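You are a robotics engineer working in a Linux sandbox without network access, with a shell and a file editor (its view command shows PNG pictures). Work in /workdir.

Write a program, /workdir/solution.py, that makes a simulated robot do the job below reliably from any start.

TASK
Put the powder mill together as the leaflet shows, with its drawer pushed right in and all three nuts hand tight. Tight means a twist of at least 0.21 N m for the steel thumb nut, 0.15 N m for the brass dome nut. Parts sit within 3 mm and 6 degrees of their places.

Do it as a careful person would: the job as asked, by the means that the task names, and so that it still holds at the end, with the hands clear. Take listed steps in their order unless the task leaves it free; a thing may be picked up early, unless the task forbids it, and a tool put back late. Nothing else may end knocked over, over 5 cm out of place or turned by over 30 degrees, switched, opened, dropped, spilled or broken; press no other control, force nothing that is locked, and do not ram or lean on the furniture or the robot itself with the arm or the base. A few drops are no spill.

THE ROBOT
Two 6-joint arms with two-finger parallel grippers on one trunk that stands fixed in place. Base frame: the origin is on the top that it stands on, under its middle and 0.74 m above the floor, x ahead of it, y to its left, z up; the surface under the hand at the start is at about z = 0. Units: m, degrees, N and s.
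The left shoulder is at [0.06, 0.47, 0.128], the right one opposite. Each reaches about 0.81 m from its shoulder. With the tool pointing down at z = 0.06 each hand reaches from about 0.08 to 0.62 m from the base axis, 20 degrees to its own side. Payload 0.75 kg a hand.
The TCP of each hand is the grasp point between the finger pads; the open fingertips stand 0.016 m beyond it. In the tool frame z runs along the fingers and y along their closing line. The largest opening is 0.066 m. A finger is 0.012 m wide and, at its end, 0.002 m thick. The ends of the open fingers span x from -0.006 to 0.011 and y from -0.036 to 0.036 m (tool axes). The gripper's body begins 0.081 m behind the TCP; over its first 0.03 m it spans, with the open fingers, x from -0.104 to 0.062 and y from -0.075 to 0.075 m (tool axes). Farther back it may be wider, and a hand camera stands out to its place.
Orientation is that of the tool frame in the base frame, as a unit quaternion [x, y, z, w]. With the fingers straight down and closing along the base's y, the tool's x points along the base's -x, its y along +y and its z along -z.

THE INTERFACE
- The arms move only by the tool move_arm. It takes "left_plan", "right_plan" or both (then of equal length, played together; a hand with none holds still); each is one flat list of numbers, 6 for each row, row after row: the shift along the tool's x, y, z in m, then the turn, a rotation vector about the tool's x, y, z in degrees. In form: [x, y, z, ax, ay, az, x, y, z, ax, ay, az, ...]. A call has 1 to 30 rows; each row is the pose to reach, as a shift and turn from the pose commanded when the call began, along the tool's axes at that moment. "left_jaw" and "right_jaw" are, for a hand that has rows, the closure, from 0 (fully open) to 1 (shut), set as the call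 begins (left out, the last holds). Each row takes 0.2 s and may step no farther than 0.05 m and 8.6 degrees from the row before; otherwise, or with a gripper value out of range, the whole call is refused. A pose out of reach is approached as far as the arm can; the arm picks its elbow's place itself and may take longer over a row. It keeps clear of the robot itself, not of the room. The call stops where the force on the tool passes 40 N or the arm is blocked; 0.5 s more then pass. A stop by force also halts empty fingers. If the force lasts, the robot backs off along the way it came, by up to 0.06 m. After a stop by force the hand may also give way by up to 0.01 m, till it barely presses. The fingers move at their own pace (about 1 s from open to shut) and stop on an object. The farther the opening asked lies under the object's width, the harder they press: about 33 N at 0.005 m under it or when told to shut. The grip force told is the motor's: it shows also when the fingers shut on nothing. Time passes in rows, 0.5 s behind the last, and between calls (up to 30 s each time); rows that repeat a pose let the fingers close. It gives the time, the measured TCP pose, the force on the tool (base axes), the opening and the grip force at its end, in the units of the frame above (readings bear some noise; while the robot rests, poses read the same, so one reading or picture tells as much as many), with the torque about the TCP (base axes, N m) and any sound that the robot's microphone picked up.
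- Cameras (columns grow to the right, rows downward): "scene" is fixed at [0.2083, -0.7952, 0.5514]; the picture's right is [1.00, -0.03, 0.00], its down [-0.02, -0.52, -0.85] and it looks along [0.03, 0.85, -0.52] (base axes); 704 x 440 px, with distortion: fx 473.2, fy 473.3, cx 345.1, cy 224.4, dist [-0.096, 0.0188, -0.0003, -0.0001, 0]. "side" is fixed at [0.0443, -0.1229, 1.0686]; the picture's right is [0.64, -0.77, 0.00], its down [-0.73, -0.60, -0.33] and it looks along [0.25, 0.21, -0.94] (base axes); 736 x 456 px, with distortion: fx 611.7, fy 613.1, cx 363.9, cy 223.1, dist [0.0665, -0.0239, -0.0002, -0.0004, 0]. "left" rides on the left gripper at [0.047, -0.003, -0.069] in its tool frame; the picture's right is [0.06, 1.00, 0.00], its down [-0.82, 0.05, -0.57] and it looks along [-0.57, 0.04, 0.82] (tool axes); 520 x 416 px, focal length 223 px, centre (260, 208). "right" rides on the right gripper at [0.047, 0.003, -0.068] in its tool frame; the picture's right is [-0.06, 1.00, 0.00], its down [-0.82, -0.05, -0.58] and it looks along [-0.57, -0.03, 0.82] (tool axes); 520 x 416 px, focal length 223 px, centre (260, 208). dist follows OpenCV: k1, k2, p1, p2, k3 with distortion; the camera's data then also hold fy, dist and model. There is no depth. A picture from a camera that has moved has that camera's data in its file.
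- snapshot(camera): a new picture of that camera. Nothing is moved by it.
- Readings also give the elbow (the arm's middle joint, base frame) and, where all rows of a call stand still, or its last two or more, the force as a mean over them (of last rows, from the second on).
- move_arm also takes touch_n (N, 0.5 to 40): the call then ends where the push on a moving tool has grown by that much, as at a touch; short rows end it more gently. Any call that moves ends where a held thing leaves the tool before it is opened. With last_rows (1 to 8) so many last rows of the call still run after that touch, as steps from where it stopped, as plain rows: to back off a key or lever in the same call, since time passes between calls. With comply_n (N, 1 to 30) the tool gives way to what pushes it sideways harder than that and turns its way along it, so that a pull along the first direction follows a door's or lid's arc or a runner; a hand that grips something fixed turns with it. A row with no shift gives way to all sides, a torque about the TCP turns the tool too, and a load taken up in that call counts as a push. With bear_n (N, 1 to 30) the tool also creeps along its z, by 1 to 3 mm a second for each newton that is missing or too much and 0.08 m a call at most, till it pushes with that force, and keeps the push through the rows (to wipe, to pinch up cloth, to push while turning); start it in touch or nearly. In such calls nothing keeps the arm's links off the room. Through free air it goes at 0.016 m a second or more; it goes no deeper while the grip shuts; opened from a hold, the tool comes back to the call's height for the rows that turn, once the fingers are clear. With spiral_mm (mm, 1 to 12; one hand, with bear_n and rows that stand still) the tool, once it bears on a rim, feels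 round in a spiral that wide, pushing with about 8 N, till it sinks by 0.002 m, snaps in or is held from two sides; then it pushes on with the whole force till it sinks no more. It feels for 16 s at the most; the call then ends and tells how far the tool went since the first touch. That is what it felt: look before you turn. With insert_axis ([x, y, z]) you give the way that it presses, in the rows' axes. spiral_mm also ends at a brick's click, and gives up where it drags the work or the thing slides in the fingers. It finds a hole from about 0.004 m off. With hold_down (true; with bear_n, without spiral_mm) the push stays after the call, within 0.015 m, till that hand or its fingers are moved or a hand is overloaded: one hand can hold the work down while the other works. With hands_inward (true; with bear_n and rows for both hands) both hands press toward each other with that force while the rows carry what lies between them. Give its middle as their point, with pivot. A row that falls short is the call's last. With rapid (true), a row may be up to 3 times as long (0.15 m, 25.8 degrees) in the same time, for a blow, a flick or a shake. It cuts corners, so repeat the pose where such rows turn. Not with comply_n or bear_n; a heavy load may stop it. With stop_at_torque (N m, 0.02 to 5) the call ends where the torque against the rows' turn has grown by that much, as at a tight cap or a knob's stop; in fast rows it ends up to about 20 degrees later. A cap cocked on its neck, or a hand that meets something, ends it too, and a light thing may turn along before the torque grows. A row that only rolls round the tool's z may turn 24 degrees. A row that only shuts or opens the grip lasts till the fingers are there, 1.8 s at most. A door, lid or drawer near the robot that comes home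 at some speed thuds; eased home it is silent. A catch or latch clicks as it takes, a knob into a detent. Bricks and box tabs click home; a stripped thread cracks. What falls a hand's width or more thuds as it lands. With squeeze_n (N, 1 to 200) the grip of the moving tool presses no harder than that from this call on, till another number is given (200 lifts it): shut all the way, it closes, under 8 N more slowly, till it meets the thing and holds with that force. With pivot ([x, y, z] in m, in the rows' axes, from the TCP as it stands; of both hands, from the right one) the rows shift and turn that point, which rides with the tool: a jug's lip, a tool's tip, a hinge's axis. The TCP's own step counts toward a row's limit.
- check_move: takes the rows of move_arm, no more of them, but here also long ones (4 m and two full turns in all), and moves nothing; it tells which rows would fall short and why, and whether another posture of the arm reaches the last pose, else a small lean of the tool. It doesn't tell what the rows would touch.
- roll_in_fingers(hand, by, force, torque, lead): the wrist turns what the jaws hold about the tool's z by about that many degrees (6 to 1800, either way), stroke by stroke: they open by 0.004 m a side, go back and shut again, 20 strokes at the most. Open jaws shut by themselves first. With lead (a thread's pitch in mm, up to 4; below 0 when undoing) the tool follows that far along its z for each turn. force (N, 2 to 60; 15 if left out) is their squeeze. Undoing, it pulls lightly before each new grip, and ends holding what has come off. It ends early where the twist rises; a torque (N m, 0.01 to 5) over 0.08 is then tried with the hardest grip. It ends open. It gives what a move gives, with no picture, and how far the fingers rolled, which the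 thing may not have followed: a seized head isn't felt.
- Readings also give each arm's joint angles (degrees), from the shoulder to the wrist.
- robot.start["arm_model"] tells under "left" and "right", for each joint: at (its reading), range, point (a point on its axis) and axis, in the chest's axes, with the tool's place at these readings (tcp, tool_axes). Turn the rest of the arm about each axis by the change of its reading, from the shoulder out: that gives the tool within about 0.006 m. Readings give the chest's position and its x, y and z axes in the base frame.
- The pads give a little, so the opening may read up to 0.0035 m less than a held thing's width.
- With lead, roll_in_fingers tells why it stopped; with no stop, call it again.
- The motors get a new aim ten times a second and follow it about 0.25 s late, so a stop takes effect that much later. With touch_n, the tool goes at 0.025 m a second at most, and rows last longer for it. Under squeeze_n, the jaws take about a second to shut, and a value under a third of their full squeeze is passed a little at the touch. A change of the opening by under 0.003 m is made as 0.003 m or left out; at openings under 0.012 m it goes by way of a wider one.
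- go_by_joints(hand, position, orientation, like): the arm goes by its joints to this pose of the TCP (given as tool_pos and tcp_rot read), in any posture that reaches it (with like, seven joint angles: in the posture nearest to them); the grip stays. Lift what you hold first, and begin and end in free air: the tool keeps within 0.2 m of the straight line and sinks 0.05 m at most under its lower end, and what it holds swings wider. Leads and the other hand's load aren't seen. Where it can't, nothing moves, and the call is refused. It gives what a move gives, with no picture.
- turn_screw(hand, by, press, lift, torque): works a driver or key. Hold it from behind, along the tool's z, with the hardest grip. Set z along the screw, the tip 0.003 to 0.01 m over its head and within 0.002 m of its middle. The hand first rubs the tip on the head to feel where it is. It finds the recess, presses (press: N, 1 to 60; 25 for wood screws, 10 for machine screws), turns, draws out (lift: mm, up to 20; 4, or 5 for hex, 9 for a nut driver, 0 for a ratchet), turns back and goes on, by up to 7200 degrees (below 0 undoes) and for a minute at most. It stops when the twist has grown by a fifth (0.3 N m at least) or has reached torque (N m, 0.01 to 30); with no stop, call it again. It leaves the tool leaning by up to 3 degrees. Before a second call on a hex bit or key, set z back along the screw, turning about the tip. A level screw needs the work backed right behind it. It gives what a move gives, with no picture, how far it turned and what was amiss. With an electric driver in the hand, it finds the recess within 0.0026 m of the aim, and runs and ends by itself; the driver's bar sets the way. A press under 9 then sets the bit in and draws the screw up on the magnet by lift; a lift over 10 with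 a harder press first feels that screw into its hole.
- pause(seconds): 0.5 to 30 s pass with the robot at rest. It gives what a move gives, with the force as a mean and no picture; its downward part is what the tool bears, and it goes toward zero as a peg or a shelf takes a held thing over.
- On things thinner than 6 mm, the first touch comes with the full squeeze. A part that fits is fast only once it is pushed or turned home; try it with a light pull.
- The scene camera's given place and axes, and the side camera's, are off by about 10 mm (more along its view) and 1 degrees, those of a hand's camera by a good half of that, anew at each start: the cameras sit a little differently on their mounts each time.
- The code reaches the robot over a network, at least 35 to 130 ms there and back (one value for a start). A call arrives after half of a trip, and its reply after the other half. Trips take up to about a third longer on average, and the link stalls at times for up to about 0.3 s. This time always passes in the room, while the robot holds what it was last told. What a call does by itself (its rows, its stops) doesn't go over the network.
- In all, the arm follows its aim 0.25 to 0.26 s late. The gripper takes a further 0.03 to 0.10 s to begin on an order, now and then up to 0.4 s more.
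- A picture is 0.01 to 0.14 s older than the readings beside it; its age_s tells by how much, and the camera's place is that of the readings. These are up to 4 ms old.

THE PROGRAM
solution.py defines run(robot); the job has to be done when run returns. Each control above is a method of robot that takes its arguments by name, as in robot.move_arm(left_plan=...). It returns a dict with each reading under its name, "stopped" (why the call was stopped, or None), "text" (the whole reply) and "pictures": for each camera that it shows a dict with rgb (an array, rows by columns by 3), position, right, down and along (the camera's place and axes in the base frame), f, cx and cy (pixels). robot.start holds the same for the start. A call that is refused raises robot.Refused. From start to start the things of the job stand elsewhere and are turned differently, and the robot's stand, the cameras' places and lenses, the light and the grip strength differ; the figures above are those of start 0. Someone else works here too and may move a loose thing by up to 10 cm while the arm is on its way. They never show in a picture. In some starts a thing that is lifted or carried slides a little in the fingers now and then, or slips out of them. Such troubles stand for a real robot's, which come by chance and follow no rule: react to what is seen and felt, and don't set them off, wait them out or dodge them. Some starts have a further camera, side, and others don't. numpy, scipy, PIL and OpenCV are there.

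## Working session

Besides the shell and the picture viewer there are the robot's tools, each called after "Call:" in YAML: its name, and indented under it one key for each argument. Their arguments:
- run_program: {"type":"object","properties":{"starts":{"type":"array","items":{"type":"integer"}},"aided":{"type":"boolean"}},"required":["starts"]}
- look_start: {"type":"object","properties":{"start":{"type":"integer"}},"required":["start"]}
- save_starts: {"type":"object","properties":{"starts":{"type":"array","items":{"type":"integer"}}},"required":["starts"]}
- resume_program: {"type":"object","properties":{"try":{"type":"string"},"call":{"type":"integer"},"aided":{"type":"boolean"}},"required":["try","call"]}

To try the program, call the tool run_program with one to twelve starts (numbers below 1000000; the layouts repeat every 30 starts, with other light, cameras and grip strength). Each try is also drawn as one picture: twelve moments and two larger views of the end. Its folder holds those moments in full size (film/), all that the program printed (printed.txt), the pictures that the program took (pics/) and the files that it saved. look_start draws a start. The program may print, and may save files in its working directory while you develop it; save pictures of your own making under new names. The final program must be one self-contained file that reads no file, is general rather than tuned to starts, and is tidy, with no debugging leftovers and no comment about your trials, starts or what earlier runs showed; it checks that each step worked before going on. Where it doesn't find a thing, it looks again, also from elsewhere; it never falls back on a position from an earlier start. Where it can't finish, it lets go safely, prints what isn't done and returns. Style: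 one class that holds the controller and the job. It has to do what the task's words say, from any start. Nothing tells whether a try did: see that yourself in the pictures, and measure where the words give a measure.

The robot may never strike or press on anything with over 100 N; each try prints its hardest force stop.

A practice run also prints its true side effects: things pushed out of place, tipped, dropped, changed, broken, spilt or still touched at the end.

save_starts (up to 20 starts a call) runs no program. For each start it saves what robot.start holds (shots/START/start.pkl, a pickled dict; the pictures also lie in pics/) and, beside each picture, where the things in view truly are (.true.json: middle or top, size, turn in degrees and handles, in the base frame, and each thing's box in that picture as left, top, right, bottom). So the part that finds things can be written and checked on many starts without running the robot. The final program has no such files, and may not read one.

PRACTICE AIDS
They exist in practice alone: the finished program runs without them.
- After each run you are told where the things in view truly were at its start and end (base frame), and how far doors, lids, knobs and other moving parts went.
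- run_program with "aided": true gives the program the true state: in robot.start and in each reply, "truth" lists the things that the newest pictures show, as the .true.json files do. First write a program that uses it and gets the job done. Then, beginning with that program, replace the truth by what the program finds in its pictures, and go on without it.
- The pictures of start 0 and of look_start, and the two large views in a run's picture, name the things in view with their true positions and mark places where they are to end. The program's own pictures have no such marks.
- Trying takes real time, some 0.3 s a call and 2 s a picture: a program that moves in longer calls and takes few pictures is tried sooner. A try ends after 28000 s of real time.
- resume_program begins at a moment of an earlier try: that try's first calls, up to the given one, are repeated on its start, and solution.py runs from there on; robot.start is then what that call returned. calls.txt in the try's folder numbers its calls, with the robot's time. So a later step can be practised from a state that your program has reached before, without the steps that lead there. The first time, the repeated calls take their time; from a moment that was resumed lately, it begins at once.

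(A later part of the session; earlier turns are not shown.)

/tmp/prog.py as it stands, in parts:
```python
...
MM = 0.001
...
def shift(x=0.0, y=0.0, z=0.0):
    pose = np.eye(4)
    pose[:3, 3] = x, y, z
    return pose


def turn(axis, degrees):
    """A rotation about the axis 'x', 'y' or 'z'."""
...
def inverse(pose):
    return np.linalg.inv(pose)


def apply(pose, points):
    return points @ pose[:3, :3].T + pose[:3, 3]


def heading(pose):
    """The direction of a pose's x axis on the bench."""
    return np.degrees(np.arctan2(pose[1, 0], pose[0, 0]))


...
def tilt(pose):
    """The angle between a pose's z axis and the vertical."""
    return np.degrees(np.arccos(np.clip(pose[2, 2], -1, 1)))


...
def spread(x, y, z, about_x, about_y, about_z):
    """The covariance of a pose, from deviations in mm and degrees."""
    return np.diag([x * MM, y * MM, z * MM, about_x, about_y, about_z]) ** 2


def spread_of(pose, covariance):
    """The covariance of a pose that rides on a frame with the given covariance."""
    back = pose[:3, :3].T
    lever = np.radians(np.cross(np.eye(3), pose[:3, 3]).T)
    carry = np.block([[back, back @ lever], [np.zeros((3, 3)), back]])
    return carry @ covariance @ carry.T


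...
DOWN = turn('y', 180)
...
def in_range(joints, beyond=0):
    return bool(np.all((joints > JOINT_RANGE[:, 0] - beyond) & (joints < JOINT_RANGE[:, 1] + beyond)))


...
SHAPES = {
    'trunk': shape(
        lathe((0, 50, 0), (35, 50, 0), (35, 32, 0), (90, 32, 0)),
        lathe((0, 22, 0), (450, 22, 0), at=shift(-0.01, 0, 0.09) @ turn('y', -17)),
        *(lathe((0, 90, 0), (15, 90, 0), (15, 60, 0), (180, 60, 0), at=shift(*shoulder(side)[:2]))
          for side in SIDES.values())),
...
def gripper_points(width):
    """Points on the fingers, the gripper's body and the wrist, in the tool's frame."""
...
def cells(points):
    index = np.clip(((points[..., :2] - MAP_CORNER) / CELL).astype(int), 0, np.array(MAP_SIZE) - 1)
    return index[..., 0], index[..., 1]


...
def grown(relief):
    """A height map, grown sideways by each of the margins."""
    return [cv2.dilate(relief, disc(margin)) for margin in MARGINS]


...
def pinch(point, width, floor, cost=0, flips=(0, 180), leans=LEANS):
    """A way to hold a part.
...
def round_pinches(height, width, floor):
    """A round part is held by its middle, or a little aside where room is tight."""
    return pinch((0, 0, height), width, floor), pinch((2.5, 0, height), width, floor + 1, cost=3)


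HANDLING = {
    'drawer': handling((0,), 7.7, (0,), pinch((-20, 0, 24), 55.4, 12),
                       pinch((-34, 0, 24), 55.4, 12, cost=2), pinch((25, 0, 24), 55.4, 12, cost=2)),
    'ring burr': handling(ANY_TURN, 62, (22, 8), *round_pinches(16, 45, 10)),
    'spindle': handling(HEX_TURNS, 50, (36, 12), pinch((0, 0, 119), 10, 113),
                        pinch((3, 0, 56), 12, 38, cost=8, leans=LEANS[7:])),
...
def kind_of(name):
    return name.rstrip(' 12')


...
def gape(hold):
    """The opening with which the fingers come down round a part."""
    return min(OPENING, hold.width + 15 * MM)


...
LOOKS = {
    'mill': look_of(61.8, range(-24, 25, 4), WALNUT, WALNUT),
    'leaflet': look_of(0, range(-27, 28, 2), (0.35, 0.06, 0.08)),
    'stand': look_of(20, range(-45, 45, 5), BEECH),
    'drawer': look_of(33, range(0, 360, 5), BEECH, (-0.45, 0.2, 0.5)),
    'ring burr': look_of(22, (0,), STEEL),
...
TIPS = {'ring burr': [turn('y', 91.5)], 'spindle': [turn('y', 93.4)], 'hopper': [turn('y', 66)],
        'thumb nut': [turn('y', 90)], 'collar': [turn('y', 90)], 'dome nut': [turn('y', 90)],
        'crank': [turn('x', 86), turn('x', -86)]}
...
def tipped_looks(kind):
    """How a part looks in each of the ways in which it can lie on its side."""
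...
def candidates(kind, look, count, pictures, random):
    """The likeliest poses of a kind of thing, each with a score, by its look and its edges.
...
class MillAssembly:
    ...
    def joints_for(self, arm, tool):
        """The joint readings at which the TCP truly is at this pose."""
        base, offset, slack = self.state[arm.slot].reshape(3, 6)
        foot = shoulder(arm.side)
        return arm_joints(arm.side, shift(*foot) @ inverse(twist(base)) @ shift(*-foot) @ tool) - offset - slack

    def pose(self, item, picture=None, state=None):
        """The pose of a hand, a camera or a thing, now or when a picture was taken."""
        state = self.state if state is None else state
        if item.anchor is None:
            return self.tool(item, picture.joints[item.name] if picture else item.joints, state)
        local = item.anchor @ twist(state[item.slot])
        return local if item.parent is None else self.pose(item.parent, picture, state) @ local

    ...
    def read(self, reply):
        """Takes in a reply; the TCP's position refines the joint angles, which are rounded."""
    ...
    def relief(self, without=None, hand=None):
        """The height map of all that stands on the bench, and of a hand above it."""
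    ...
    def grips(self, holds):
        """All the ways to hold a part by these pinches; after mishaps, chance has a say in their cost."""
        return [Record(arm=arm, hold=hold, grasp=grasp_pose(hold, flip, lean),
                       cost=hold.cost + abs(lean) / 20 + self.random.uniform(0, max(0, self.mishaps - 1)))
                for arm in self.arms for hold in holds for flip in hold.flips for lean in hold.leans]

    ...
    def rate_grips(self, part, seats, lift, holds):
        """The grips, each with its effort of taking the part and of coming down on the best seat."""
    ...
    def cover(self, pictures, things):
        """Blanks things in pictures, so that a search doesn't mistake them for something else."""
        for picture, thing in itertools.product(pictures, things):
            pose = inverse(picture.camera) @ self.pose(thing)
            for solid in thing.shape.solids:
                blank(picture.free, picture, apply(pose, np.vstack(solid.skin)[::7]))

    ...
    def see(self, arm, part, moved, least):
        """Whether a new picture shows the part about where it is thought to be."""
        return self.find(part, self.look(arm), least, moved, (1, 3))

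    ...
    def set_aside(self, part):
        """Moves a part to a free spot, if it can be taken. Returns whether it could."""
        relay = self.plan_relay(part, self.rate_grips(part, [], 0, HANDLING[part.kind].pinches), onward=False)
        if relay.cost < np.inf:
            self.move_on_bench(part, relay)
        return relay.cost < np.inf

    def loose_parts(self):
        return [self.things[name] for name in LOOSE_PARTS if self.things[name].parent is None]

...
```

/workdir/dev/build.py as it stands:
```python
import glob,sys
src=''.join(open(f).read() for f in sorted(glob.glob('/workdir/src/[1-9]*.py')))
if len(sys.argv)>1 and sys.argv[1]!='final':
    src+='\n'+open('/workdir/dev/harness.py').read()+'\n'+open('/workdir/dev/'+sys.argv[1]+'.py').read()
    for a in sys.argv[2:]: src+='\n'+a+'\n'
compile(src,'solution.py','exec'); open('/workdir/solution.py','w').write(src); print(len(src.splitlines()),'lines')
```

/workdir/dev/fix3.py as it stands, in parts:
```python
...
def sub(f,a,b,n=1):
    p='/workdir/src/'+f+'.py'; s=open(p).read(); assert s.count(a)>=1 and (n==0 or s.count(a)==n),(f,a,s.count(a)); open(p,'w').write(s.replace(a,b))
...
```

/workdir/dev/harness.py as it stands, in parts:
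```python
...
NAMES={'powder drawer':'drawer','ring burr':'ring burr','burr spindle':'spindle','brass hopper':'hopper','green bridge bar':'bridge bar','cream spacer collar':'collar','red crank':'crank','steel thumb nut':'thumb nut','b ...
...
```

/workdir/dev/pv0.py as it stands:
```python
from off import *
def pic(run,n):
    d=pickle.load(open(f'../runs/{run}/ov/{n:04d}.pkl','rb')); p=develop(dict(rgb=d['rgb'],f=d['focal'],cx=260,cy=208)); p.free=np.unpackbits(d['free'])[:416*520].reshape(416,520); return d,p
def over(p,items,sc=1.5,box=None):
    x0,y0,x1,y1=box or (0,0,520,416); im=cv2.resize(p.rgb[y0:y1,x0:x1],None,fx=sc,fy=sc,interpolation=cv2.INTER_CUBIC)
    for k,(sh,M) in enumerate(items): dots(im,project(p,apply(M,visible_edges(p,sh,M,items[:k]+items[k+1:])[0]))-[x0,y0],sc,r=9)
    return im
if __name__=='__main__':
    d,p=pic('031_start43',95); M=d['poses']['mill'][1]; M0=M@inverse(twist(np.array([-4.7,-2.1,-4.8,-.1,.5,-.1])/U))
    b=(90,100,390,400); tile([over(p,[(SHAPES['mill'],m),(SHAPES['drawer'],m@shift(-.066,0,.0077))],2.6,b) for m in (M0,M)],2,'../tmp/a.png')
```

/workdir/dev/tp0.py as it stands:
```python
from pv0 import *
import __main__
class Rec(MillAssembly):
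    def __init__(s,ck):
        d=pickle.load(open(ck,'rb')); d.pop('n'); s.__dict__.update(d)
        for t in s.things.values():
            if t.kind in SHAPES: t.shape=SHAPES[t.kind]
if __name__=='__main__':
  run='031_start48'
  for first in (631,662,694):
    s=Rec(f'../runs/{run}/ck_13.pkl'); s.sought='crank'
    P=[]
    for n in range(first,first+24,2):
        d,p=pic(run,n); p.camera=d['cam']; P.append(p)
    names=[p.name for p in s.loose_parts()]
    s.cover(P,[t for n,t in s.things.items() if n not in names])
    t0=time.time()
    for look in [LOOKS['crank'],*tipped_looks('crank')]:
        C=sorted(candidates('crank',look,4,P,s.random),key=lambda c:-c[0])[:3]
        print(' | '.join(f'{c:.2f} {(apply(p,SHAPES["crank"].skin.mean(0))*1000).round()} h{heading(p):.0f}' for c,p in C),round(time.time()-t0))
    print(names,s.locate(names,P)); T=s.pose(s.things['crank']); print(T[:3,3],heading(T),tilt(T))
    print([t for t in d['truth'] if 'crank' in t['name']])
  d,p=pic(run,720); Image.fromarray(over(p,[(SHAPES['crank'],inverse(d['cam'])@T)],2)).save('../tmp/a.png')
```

View /workdir/tmp/a.png

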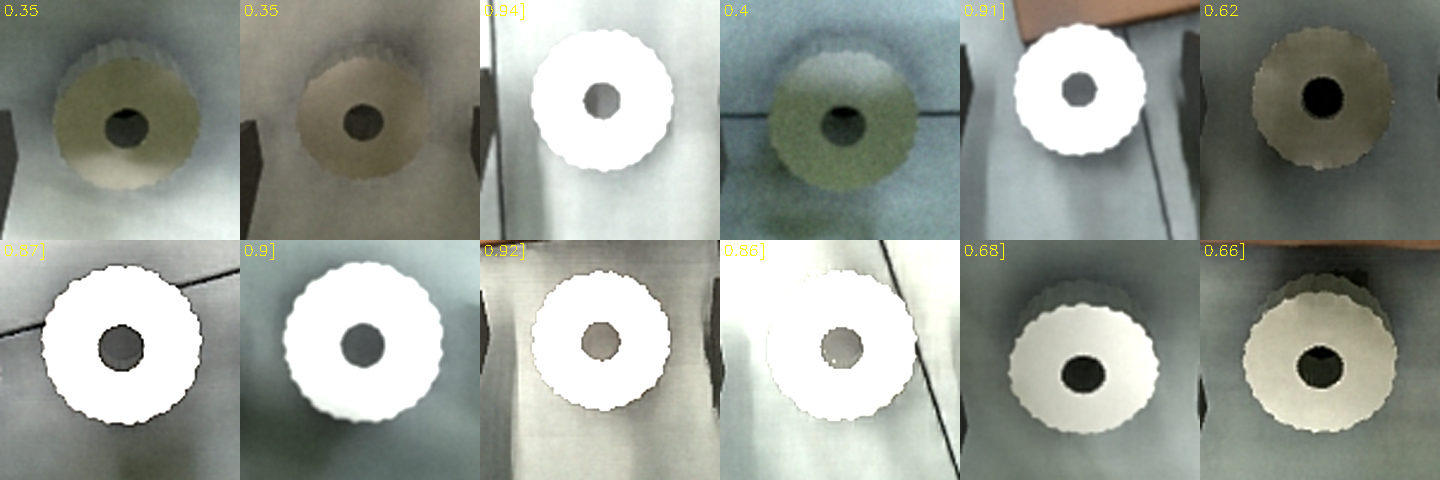

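```bash
cd /workdir/dev; cat > tp1.py <<'EOF'
from tp0 import *
import re,os
def tours(run):
    L=open(f'../runs/{run}/log.txt').read(); N=sorted(int(f[:4]) for f in os.listdir(f'../runs/{run}/ov'))
    return {tag:[k for k in N if k<=int(n)][-12:] for tag,n in re.findall(r'checkpoint (\d+m\d) call (\d+)',L)}
def setup(run,tag):
    s=Rec(f'../runs/{run}/ck_{tag}.pkl'); P=[]; T=[]
    for n in tours(run)[tag]:
        d,p=pic(run,n); p.camera=d['cam']; P.append(p); T+=[(tuple(t['centre']),t['yaw'],t['tilt']) for t in d['truth'] if NAMES.get(t['name'])==kind_of(s.sought)]
    names=[p.name for p in s.loose_parts()]+[s.sought]
    s.cover(P,[t for n,t in s.things.items() if n not in names])
    return s,P,list(dict.fromkeys(T))
if __name__=='__main__':
  for a in sys.argv[1:]:
    run,tag=a.split(':'); s,P,T=setup(run,tag); kind=kind_of(s.sought); print(a,kind,T[:1],T[-1:],len(T))
    for look in [LOOKS[kind],*tipped_looks(kind)]:
        C=sorted(candidates(kind,look,4,P,s.random),key=lambda c:-c[0])[:3]
        print('  t%3.0f'%tilt(look.rest),' | '.join(f'{c:.2f} {(apply(p,SHAPES[kind].skin.mean(0))*1000).round()} h{heading(p):.0f}' for c,p in C))
EOF
python tp1.py 035_start74:06m1 035_start74:06m2 035_start74:06m3 035_start79:06m1 035_start79:06m2 035_start72:02m1 & cat > tp2.py <<'EOF'
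from tp0 import *
s=Rec('../runs/035_start73/ck_08m1.pkl'); part=s.things['thumb nut 1']; way=HANDLING['thumb nut']
print(inverse(s.pose(s.things['mill']))@s.pose(part))
rel=grown(s.relief(without=part)); out=[]
for g in s.grips(way.pinches):
    for a in way.turns:
        tool=s.pose(part)@turn('z',a)@g.grasp; pts=apply(tool,gripper_points(gape(g.hold))); pen=(rel[0][cells(pts)]-pts[:,2]); k=pen.argmax()
        out.append((round(pen[k]*1000),g.arm.name,a,round(180-tilt(tool)),in_range(s.joints_for(g.arm,tool)),(gripper_points(gape(g.hold))[k]*1000).round(),(pts[k]*1000).round()))
for o in sorted(out,key=lambda o:o[0])[:8]: print(o)
EOF
python tp2.py > ../tmp/o2.txt; wait; cat ../tmp/o2.txt
```

```text
035_start74:06m1 hopper [((0.058, 0.095, 0.035), -20.0, 65)] [((0.058, 0.095, 0.035), -20.0, 65)] 1
  t  0 0.01 [ 70. 107.  30.] h0 | 0.01 [ 85. 107.  30.] h0 | 0.00 [254. 428.  30.] h0
  t 66 0.08 [63. 97. 37.] h134 | 0.03 [ 69. 105.  37.] h-136 | 0.03 [ 63. 101.  37.] h40
035_start74:06m2 hopper [((0.058, 0.095, 0.035), -20.0, 65)] [((0.058, 0.095, 0.035), -20.0, 65)] 1
  t  0 0.01 [ 69. 107.  30.] h0 | 0.01 [ 85. 109.  30.] h0 | 0.00 [254. 427.  30.] h0
  t 66 0.03 [ 73. 109.  37.] h126 | 0.03 [ 75. 113.  37.] h-152 | 0.03 [77. 94. 37.] h143
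035_start74:06m3 hopper [((0.058, 0.095, 0.035), -20.0, 65)] [((0.058, 0.095, 0.035), -20.0, 65)] 1
  t  0 0.01 [ 77. 105.  30.] h0 | 0.01 [ 62. 115.  30.] h0 | 0.00 [56. 68. 30.] h0
  t 66 0.06 [65. 93. 37.] h131 | 0.03 [ 69. 113.  37.] h-175 | 0.02 [ 66. 108.  37.] h-2
035_start79:06m1 hopper [((0.482, -0.226, 0.035), -80.0, 65)] [((0.482, -0.226, 0.035), -80.0, 65)] 1
  t  0 0.01 [ 463. -233.   30.] h0 | 0.01 [357. 505.  30.] h0 | 0.00 [ 477. -220.   30.] h0
  t 66 0.05 [ 476. -228.   37.] h-46 | 0.04 [ 471. -240.   37.] h-48 | 0.02 [ 470. -225.   37.] h59
035_start79:06m2 hopper [((0.482, -0.226, 0.035), -80.0, 65)] [((0.482, -0.226, 0.035), -80.0, 65)] 1
  t  0 0.01 [358. 506.  30.] h0 | 0.01 [ 461. -233.   30.] h0 | 0.00 [ 475. -218.   30.] h0
  t 66 0.02 [ 467. -244.   37.] h-47 | 0.02 [ 468. -226.   37.] h63 | 0.02 [ 480. -212.   37.] h59
035_start72:02m1 hopper [((0.087, 0.098, 0.035), 54.0, 65)] [((0.072, 0.087, 0.035), 50.0, 65)] 2
  t  0 0.01 [424. 159.  30.] h0 | 0.01 [434. 174.  30.] h0 | 0.00 [415. 175.  30.] h0
  t 66 0.03 [426. 167.  37.] h49 | 0.02 [426. 151.  37.] h54 | 0.02 [408. 170.  37.] h58
[[ 0.99 -0.13  0.    0.11]
 [ 0.13  0.99  0.   -0.02]
 [ 0.    0.    1.    0.  ]
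 [ 0.    0.    0.    1.  ]]
(19, 'left', 345, 10, False, array([ 66., -77., -76.]), array([491., -42.,  84.]))
(19, 'left', 255, 30, False, array([ 47., -77., -76.]), array([ 447., -196.,   64.]))
(19, 'right', 345, 10, True, array([ 66., -77., -76.]), array([491., -42.,  84.]))
(19, 'right', 255, 30, True, array([ 47., -77., -76.]), array([ 447., -196.,   64.]))
(22, 'left', 255, 30, False, array([ 37., -77., -76.]), array([316., -91., 102.]))
(22, 'right', 255, 30, True, array([ 37., -77., -76.]), array([316., -91., 102.]))
(23, 'left', 255, 30, False, array([ 37., -77., -76.]), array([316., -88., 101.]))
(23, 'left', 75, 30, False, array([-30.,  77., -76.]), array([316., -90., 101.]))
```

```bash
cd /workdir/dev; cat > fix14.py <<'EOF'
from fix3 import sub
sub('37_find','''TIPS = {'ring burr': [turn('y', 91.5)], 'spindle': [turn('y', 93.4)], 'hopper': [turn('y', 66)],
        'thumb nut': [turn('y', 90)], 'collar': [turn('y', 90)], 'dome nut': [turn('y', 90)],
        'crank': [turn('x', 86), turn('x', -86)]}
''','')
sub('37_find','''    """How a part looks in each of the ways in which it can lie on its side."""
    for tip in TIPS.get(kind, ()):
        skin = apply(tip, SHAPES[kind].skin)
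        rest = shift(*-skin.mean(0)[:2], -skin[:, 2].min()) @ tip
''','''    """How a part looks in each of the ways in which it can lie after a fall."""
    for rest in tipped_rests(kind):
''')
sub('37_find','''    error = max(2.5, 0.02 * size / MM)
    doubt = spread_of(look.rest, spread(error, error, 0, 0, 0, 2.5 * (len(look.turns) > 1) + 4 * tipped))
''','''    error = max(2.5, 0.02 * size / MM, 0.16 * tipped * look.level / MM)
    doubt = spread_of(look.rest, spread(error, error, 0, 0, 0, 9 if tipped else 2.5 * (len(look.turns) > 1)))
''')
sub('37_find','''for angle in (0, 90, 180, 270) if tipped else (0,):''','''for angle in range(0, 360, 45) if tipped else (0,):''')
sub('37_find','''yield match * agreement ** 2,''','''yield max(match, 0.4 * tipped) * agreement ** 2,''')
sub('36_parts','''DRAWER_NOSE = ''','''TIPS = {'ring burr': [turn('y', 91.5), DOWN], 'hopper': [turn('y', 65), DOWN], 'spindle': [turn('y', 93.4)],
        'thumb nut': [turn('y', 90)], 'collar': [turn('y', 90)], 'dome nut': [turn('y', 90)],
        'crank': [turn('x', 85), turn('x', -85)]}
DRAWER_NOSE = ''')
sub('36_parts','''def grasp_pose(''','''def tipped_rests(kind):
    """The poses in which a part can lie on the bench after a fall; the first is on its side."""
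    for tip in TIPS.get(kind, ()):
        skin = apply(tip, SHAPES[kind].skin)
        yield shift(*-skin.mean(0)[:2], -skin[:, 2].min()) @ tip


def grasp_pose(''')
sub('65_survey','''                if score > place.scores.get(kind, 0):''','''                if score > place.scores.get(kind, 0) and not self.clutter[cells(middle)]:''')
sub('70_handle','''            if not self.see(arm, part, error ** 2 * doubt, least):''','''            if not self.see(arm, part, error ** 2 * doubt, least - 0.025 * self.mishaps):''')
EOF
python fix14.py; python tp1.py 035_start74:06m1 035_start74:06m2 035_start79:06m1 035_start79:06m2 035_start72:02m1 035_start76:06m1 > ../tmp/o2.txt & python tp1.py 035_start76:04m1 035_start78:04m1 035_start79:04m1 035_start74:05m1 035_start77:12m1 035_start77:08m1 035_start75:08m1 035_start79:14m1 ; wait; cat ../tmp/o2.txt
```

```text
035_start76:04m1 ring burr [((0.355, 0.17, 0.011), 82.0, 0)] [((0.355, 0.17, 0.011), 82.0, 0)] 1
  t  0 0.61 [359. 173.  10.] h0 | 0.04 [ 426. -189.   10.] h0 | 0.04 [ 479. -238.   10.] h0
  t 92 0.10 [117. -86.  23.] h-175 | 0.10 [119. -86.  23.] h5 | 0.08 [81. 32. 23.] h11
  t180 0.35 [357. 173.  12.] h108 | 0.34 [357. 173.  12.] h-118 | 0.34 [357. 173.  12.] h18
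035_start78:04m1 ring burr [((0.202, 0.134, 0.011), 106.0, 0)] [((0.202, 0.134, 0.011), 106.0, 0)] 1
  t  0 0.68 [198. 137.  10.] h0 | 0.06 [ 205. -193.   10.] h0 | 0.04 [ 277. -270.   10.] h0
  t 92 0.09 [205. 142.  23.] h47 | 0.07 [232. 139.  23.] h9 | 0.07 [204. 147.  23.] h-82
  t180 0.40 [198. 137.  12.] h26 | 0.40 [198. 137.  12.] h-155 | 0.40 [198. 137.  12.] h-109
035_start79:04m1 ring burr [((0.387, 0.186, 0.011), 79.0, 0)] [((0.387, 0.186, 0.011), 79.0, 0)] 1
  t  0 0.55 [384. 186.  10.] h0 | 0.04 [ 211. -138.   10.] h0 | 0.03 [ 344. -121.   10.] h0
  t 92 0.11 [266. 487.  23.] h94 | 0.10 [265. 491.  23.] h-89 | 0.10 [271. 509.  23.] h8
  t180 0.36 [383. 186.  12.] h-162 | 0.36 [383. 186.  12.] h155 | 0.36 [383. 186.  12.] h-71
035_start74:05m1 spindle [((0.287, 0.13, 0.009), -100.0, 94)] [((0.287, 0.13, 0.009), -100.0, 94)] 1
  t  0 0.02 [ 111. -233.   64.] h0 | 0.01 [230. 518.  64.] h0 | 0.01 [284. 500.  64.] h0
  t 93 0.15 [301. 132.   9.] h5 | 0.12 [446. 520.   9.] h94 | 0.09 [268. 126.   9.] h-173
035_start77:12m1 collar [((0.51, -0.21, 0.011), -92.0, 90)] [((0.51, -0.21, 0.011), -92.0, 90)] 1
  t  0 0.17 [ 512. -212.    9.] h0 | 0.16 [ 352. -302.    9.] h0 | 0.05 [395. 214.   9.] h0
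  t 90 0.20 [ 510. -212.   12.] h178 | 0.19 [ 510. -211.   12.] h1 | 0.18 [ 511. -211.   12.] h86
035_start77:08m1 thumb nut [((0.254, -0.195, 0.007), -19.0, 0)] [((0.36, -0.244, 0.007), 3.0, 0)] 2
  t  0 0.54 [ 254. -196.    7.] h0 | 0.53 [ 360. -245.    7.] h0 | 0.34 [ 466. -256.    7.] h0
  t 90 0.11 [392. 216.  14.] h-169 | 0.11 [392. 217.  14.] h7 | 0.10 [ 416. -110.   14.] h4
035_start75:08m1 thumb nut [((0.307, -0.377, 0.007), 176.0, 180)] [((0.46, -0.392, 0.007), 70.0, 0)] 2
  t  0 0.32 [ 311. -376.    7.] h0 | 0.16 [ 464. -391.    7.] h0 | 0.07 [283.  95.   7.] h0
  t 90 0.12 [342. 110.  14.] h-168 | 0.11 [342. 111.  14.] h13 | 0.07 [341. 113.  14.] h99
035_start79:14m1 dome nut [((0.226, -0.291, 0.011), 13.0, 0)] [((0.226, -0.291, 0.011), 13.0, 0)] 1
  t  0 0.36 [ 222. -292.    9.] h0 | 0.01 [297. 569.   9.] h0 | 0.00 [318. 569.   9.] h0
  t 90 0.10 [ 224. -291.   13.] h-47 | 0.10 [ 222. -292.   13.] h-91 | 0.09 [ 222. -288.   13.] h87
035_start74:06m1 hopper [((0.058, 0.095, 0.035), -20.0, 65)] [((0.058, 0.095, 0.035), -20.0, 65)] 1
  t  0 0.01 [ 70. 107.  30.] h0 | 0.01 [ 85. 107.  30.] h0 | 0.00 [254. 428.  30.] h0
  t 65 0.18 [62. 98. 37.] h130 | 0.14 [ 65. 101.  37.] h130 | 0.11 [63. 98. 37.] h133
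  t180 0.04 [60. 94. 24.] h7 | 0.04 [59. 94. 24.] h-36 | 0.04 [60. 95. 24.] h54
035_start74:06m2 hopper [((0.058, 0.095, 0.035), -20.0, 65)] [((0.058, 0.095, 0.035), -20.0, 65)] 1
  t  0 0.01 [ 69. 107.  30.] h0 | 0.01 [ 85. 109.  30.] h0 | 0.00 [254. 427.  30.] h0
  t 65 0.12 [62. 98. 37.] h130 | 0.11 [62. 98. 37.] h131 | 0.08 [63. 97. 37.] h132
  t180 0.04 [55. 95. 24.] h-99 | 0.04 [56. 96. 24.] h170 | 0.04 [55. 95. 24.] h-144
035_start79:06m1 hopper [((0.482, -0.226, 0.035), -80.0, 65)] [((0.482, -0.226, 0.035), -80.0, 65)] 1
  t  0 0.01 [ 463. -233.   30.] h0 | 0.01 [357. 505.  30.] h0 | 0.00 [ 477. -220.   30.] h0
  t 65 0.14 [ 482. -229.   37.] h-47 | 0.14 [ 479. -231.   37.] h-47 | 0.12 [ 482. -228.   37.] h-46
  t180 0.05 [ 516. -165.   24.] h-125 | 0.05 [ 516. -166.   24.] h56 | 0.04 [ 514. -167.   24.] h151
035_start79:06m2 hopper [((0.482, -0.226, 0.035), -80.0, 65)] [((0.482, -0.226, 0.035), -80.0, 65)] 1
  t  0 0.01 [358. 506.  30.] h0 | 0.01 [ 461. -233.   30.] h0 | 0.00 [ 475. -218.   30.] h0
  t 65 0.14 [ 479. -232.   37.] h-47 | 0.11 [ 482. -227.   37.] h-46 | 0.10 [ 478. -229.   37.] h-43
  t180 0.02 [ 476. -231.   24.] h-67 | 0.02 [ 496. -220.   24.] h-113 | 0.02 [ 495. -226.   24.] h65
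035_start72:02m1 hopper [((0.087, 0.098, 0.035), 54.0, 65)] [((0.072, 0.087, 0.035), 50.0, 65)] 2
  t  0 0.01 [424. 159.  30.] h0 | 0.01 [434. 174.  30.] h0 | 0.00 [415. 175.  30.] h0
  t 65 0.04 [419. 163.  37.] h30 | 0.04 [428. 164.  37.] h51 | 0.04 [426. 167.  37.] h49
  t180 0.03 [434. 145.  24.] h116 | 0.03 [433. 146.  24.] h-21 | 0.02 [433. 147.  24.] h28
035_start76:06m1 hopper [((0.078, 0.048, 0.027), 163.0, 180)] [((0.078, 0.048, 0.027), 163.0, 180)] 1
  t  0 0.01 [103.  64.  30.] h0 | 0.01 [81. 70. 30.] h0 | 0.00 [303. 493.  30.] h0
  t 65 0.06 [85. 49. 37.] h63 | 0.06 [88. 51. 37.] h25 | 0.05 [85. 64. 37.] h20
  t180 0.20 [80. 52. 24.] h109 | 0.20 [80. 52. 24.] h64 | 0.20 [80. 51. 24.] h21
```

```bash
cd /workdir/dev; cat > fix15.py <<'EOF'
from fix3 import sub
sub('36_parts',"(22, 8), *round_pinches(16, 45, 10)),","(22, 8), *round_pinches(16, 45, 10),\n                          pinch((0, 0, 7), 45.6, -99, leans=FROM_BELOW)),")
sub('36_parts',"pinch((0, 41.4, 46), 4.5, 39)),","pinch((0, 41.4, 46), 4.5, 39),\n                       pinch((0, 0, 7), 54, -99, leans=FROM_BELOW)),")
sub('36_parts',"60, -60)\n","60, -60)\nFROM_BELOW = (125, -125)\n")
sub('60_plan','''        """Poses at which a part would stand well apart from everything, the nearest first."""
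''','''        """Poses at which a part would stand well apart from everything, the nearest first.

        A part that is upside down can only be turned as far as its side in one grip.
        """
''')
sub('60_plan','''        spots = [shift(x, y) @ turn('z', angle)
                 for x in np.arange(0.14, 0.47, 0.04) for y in np.arange(-0.44, 0.45, 0.04)
                 for angle in range(0, 360 // len(turns), 30)]
''','''        rests = [turn('z', angle) for angle in range(0, 360 // len(turns), 30)]
        if self.upside_down(part):
            side = next(tipped_rests(part.kind))
            rests = [turn('z', angle) @ side for angle in range(0, 360, 60)]
        spots = [shift(x, y) @ rest for x in np.arange(0.14, 0.47, 0.04)
                 for y in np.arange(-0.44, 0.45, 0.04) for rest in rests]
''')
sub('60_plan','''    def free_spots(''','''    def upside_down(self, part):
        return part.kind in TIPS and tilt(self.pose(part)) > 135

    def free_spots(''')
sub('70_handle','''        for _ in range(4):
            grips = self.rate_grips(part, seats''','''        for _ in range(4):
            if self.upside_down(part):
                self.set_aside(part)
            grips = self.rate_grips(part, seats''')
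EOF
python fix15.py; grep -n '^!! #\|checkpoint 06' ../runs/035_start76/log.txt | head -5;  python build.py t17 "MAXCALLS=500" "UNTIL=7" "AT=228" "SOUGHT='hopper'" "RESUME='/workdir/runs/035_start76/ck_06.pkl'"
```

```text
73:!! #126 put in the ring burr: the ring burr slipped out of the fingers
127:== checkpoint 06 call 215 t=285.8
140:!! #228 put in the hopper: the hopper slipped out of the fingers
144:== checkpoint 06m1 call 256 t=343.2
147:!! #258 put in the hopper: the hopper is not where it was
2053 lines
```

Call:
resume_program:
  try: "035_start76"
  call: 228
  aided: true

```text
start 76: the program ran to its end; ended at 450 s after 101 calls; force stops 0; side effects: none; picture: runs/036_start76/film.png
truly, at the start (base frame, m): powder drawer middle [0.238, 0.164, 0.017], turned 176.0 degrees; ring burr middle [0.451, 0.328, 0.011], turned 104.0 degrees; burr spindle middle [0.342, 0.291, 0.078], turned -82.0 degrees; brass hopper middle [0.112, 0.132, 0.027], turned 149.0 degrees; green bridge bar middle [0.131, -0.197, 0.006], turned 23.0 degrees; cream spacer collar middle [0.479, -0.087, 0.009], turned -157.0 degrees; red crank middle [0.186, -0.069, 0.022], turned -120.0 degrees; steel thumb nut middle [0.293, -0.08, 0.007], turned 173.0 degrees; steel thumb nut middle [0.426, -0.188, 0.007], turned -90.0 degrees; brass dome nut middle [0.486, -0.242, 0.011], turned 5.0 degrees; mill leaflet middle [0.609, 0.047, 0.133], turned -82.0 degrees; red spring clip middle [0.21, 0.445, 0.016], turned -75.0 degrees; red spring clip middle [0.304, 0.458, 0.016], turned -87.0 degrees
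truly, at the end (base frame, m): powder drawer middle [0.323, 0.01, 0.025], turned -82.0 degrees; ring burr middle [0.34, 0.013, 0.073], turned 45.0 degrees; burr spindle middle [0.34, 0.013, 0.12], turned -112.0 degrees; brass hopper middle [0.34, 0.013, 0.097], turned 26.0 degrees; green bridge bar middle [0.131, -0.197, 0.006], turned 23.0 degrees; cream spacer collar middle [0.479, -0.087, 0.009], turned -157.0 degrees; red crank middle [0.099, -0.123, 0.022], turned -179.0 degrees; steel thumb nut middle [0.293, -0.08, 0.007], turned 173.0 degrees; steel thumb nut middle [0.426, -0.188, 0.007], turned -90.0 degrees; brass dome nut middle [0.486, -0.242, 0.011], turned 5.0 degrees; mill leaflet middle [0.609, 0.047, 0.133], turned -82.0 degrees
calls 329 steps 7 wall 158 cpu 45 {'go_by_joints': (2, 1), 'move_arm': (70, 97), 'snapshot': (29, 14)}
```

```bash
cd /workdir/dev; grep -E 'take |press|let go|CONF' ../runs/036_start76/log.txt | cut -c1-150; rm -rf ../tmp/src_037; cp -r ../src ../tmp/src_037; python build.py t12 "MAXCALLS=1300"
```

```text
 take hopper left pinch [0. 0. 7.] cost 6.2+1.7+0.0
  press left -3.8 F [2.6, 3.1, 9.0] off [ 3.6 -1.4 -1.3  0.9 -0.7  0.3]
  let go hopper w 0.0511
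 take hopper left pinch [ 0.  41.4 46. ] cost 2.5+1.5+1.9
  press left -0.5 F [6.4, -16.0, 0.2] off [-0.7  0.5 -0.5  0.1  0.5 -0.3]
  let go hopper w 0.0034
  CONFIRM hopper true [-0.7 -0.  70. ] y18 t0 est [ 0.  0. 70.] y135 t0.0
2039 lines
```

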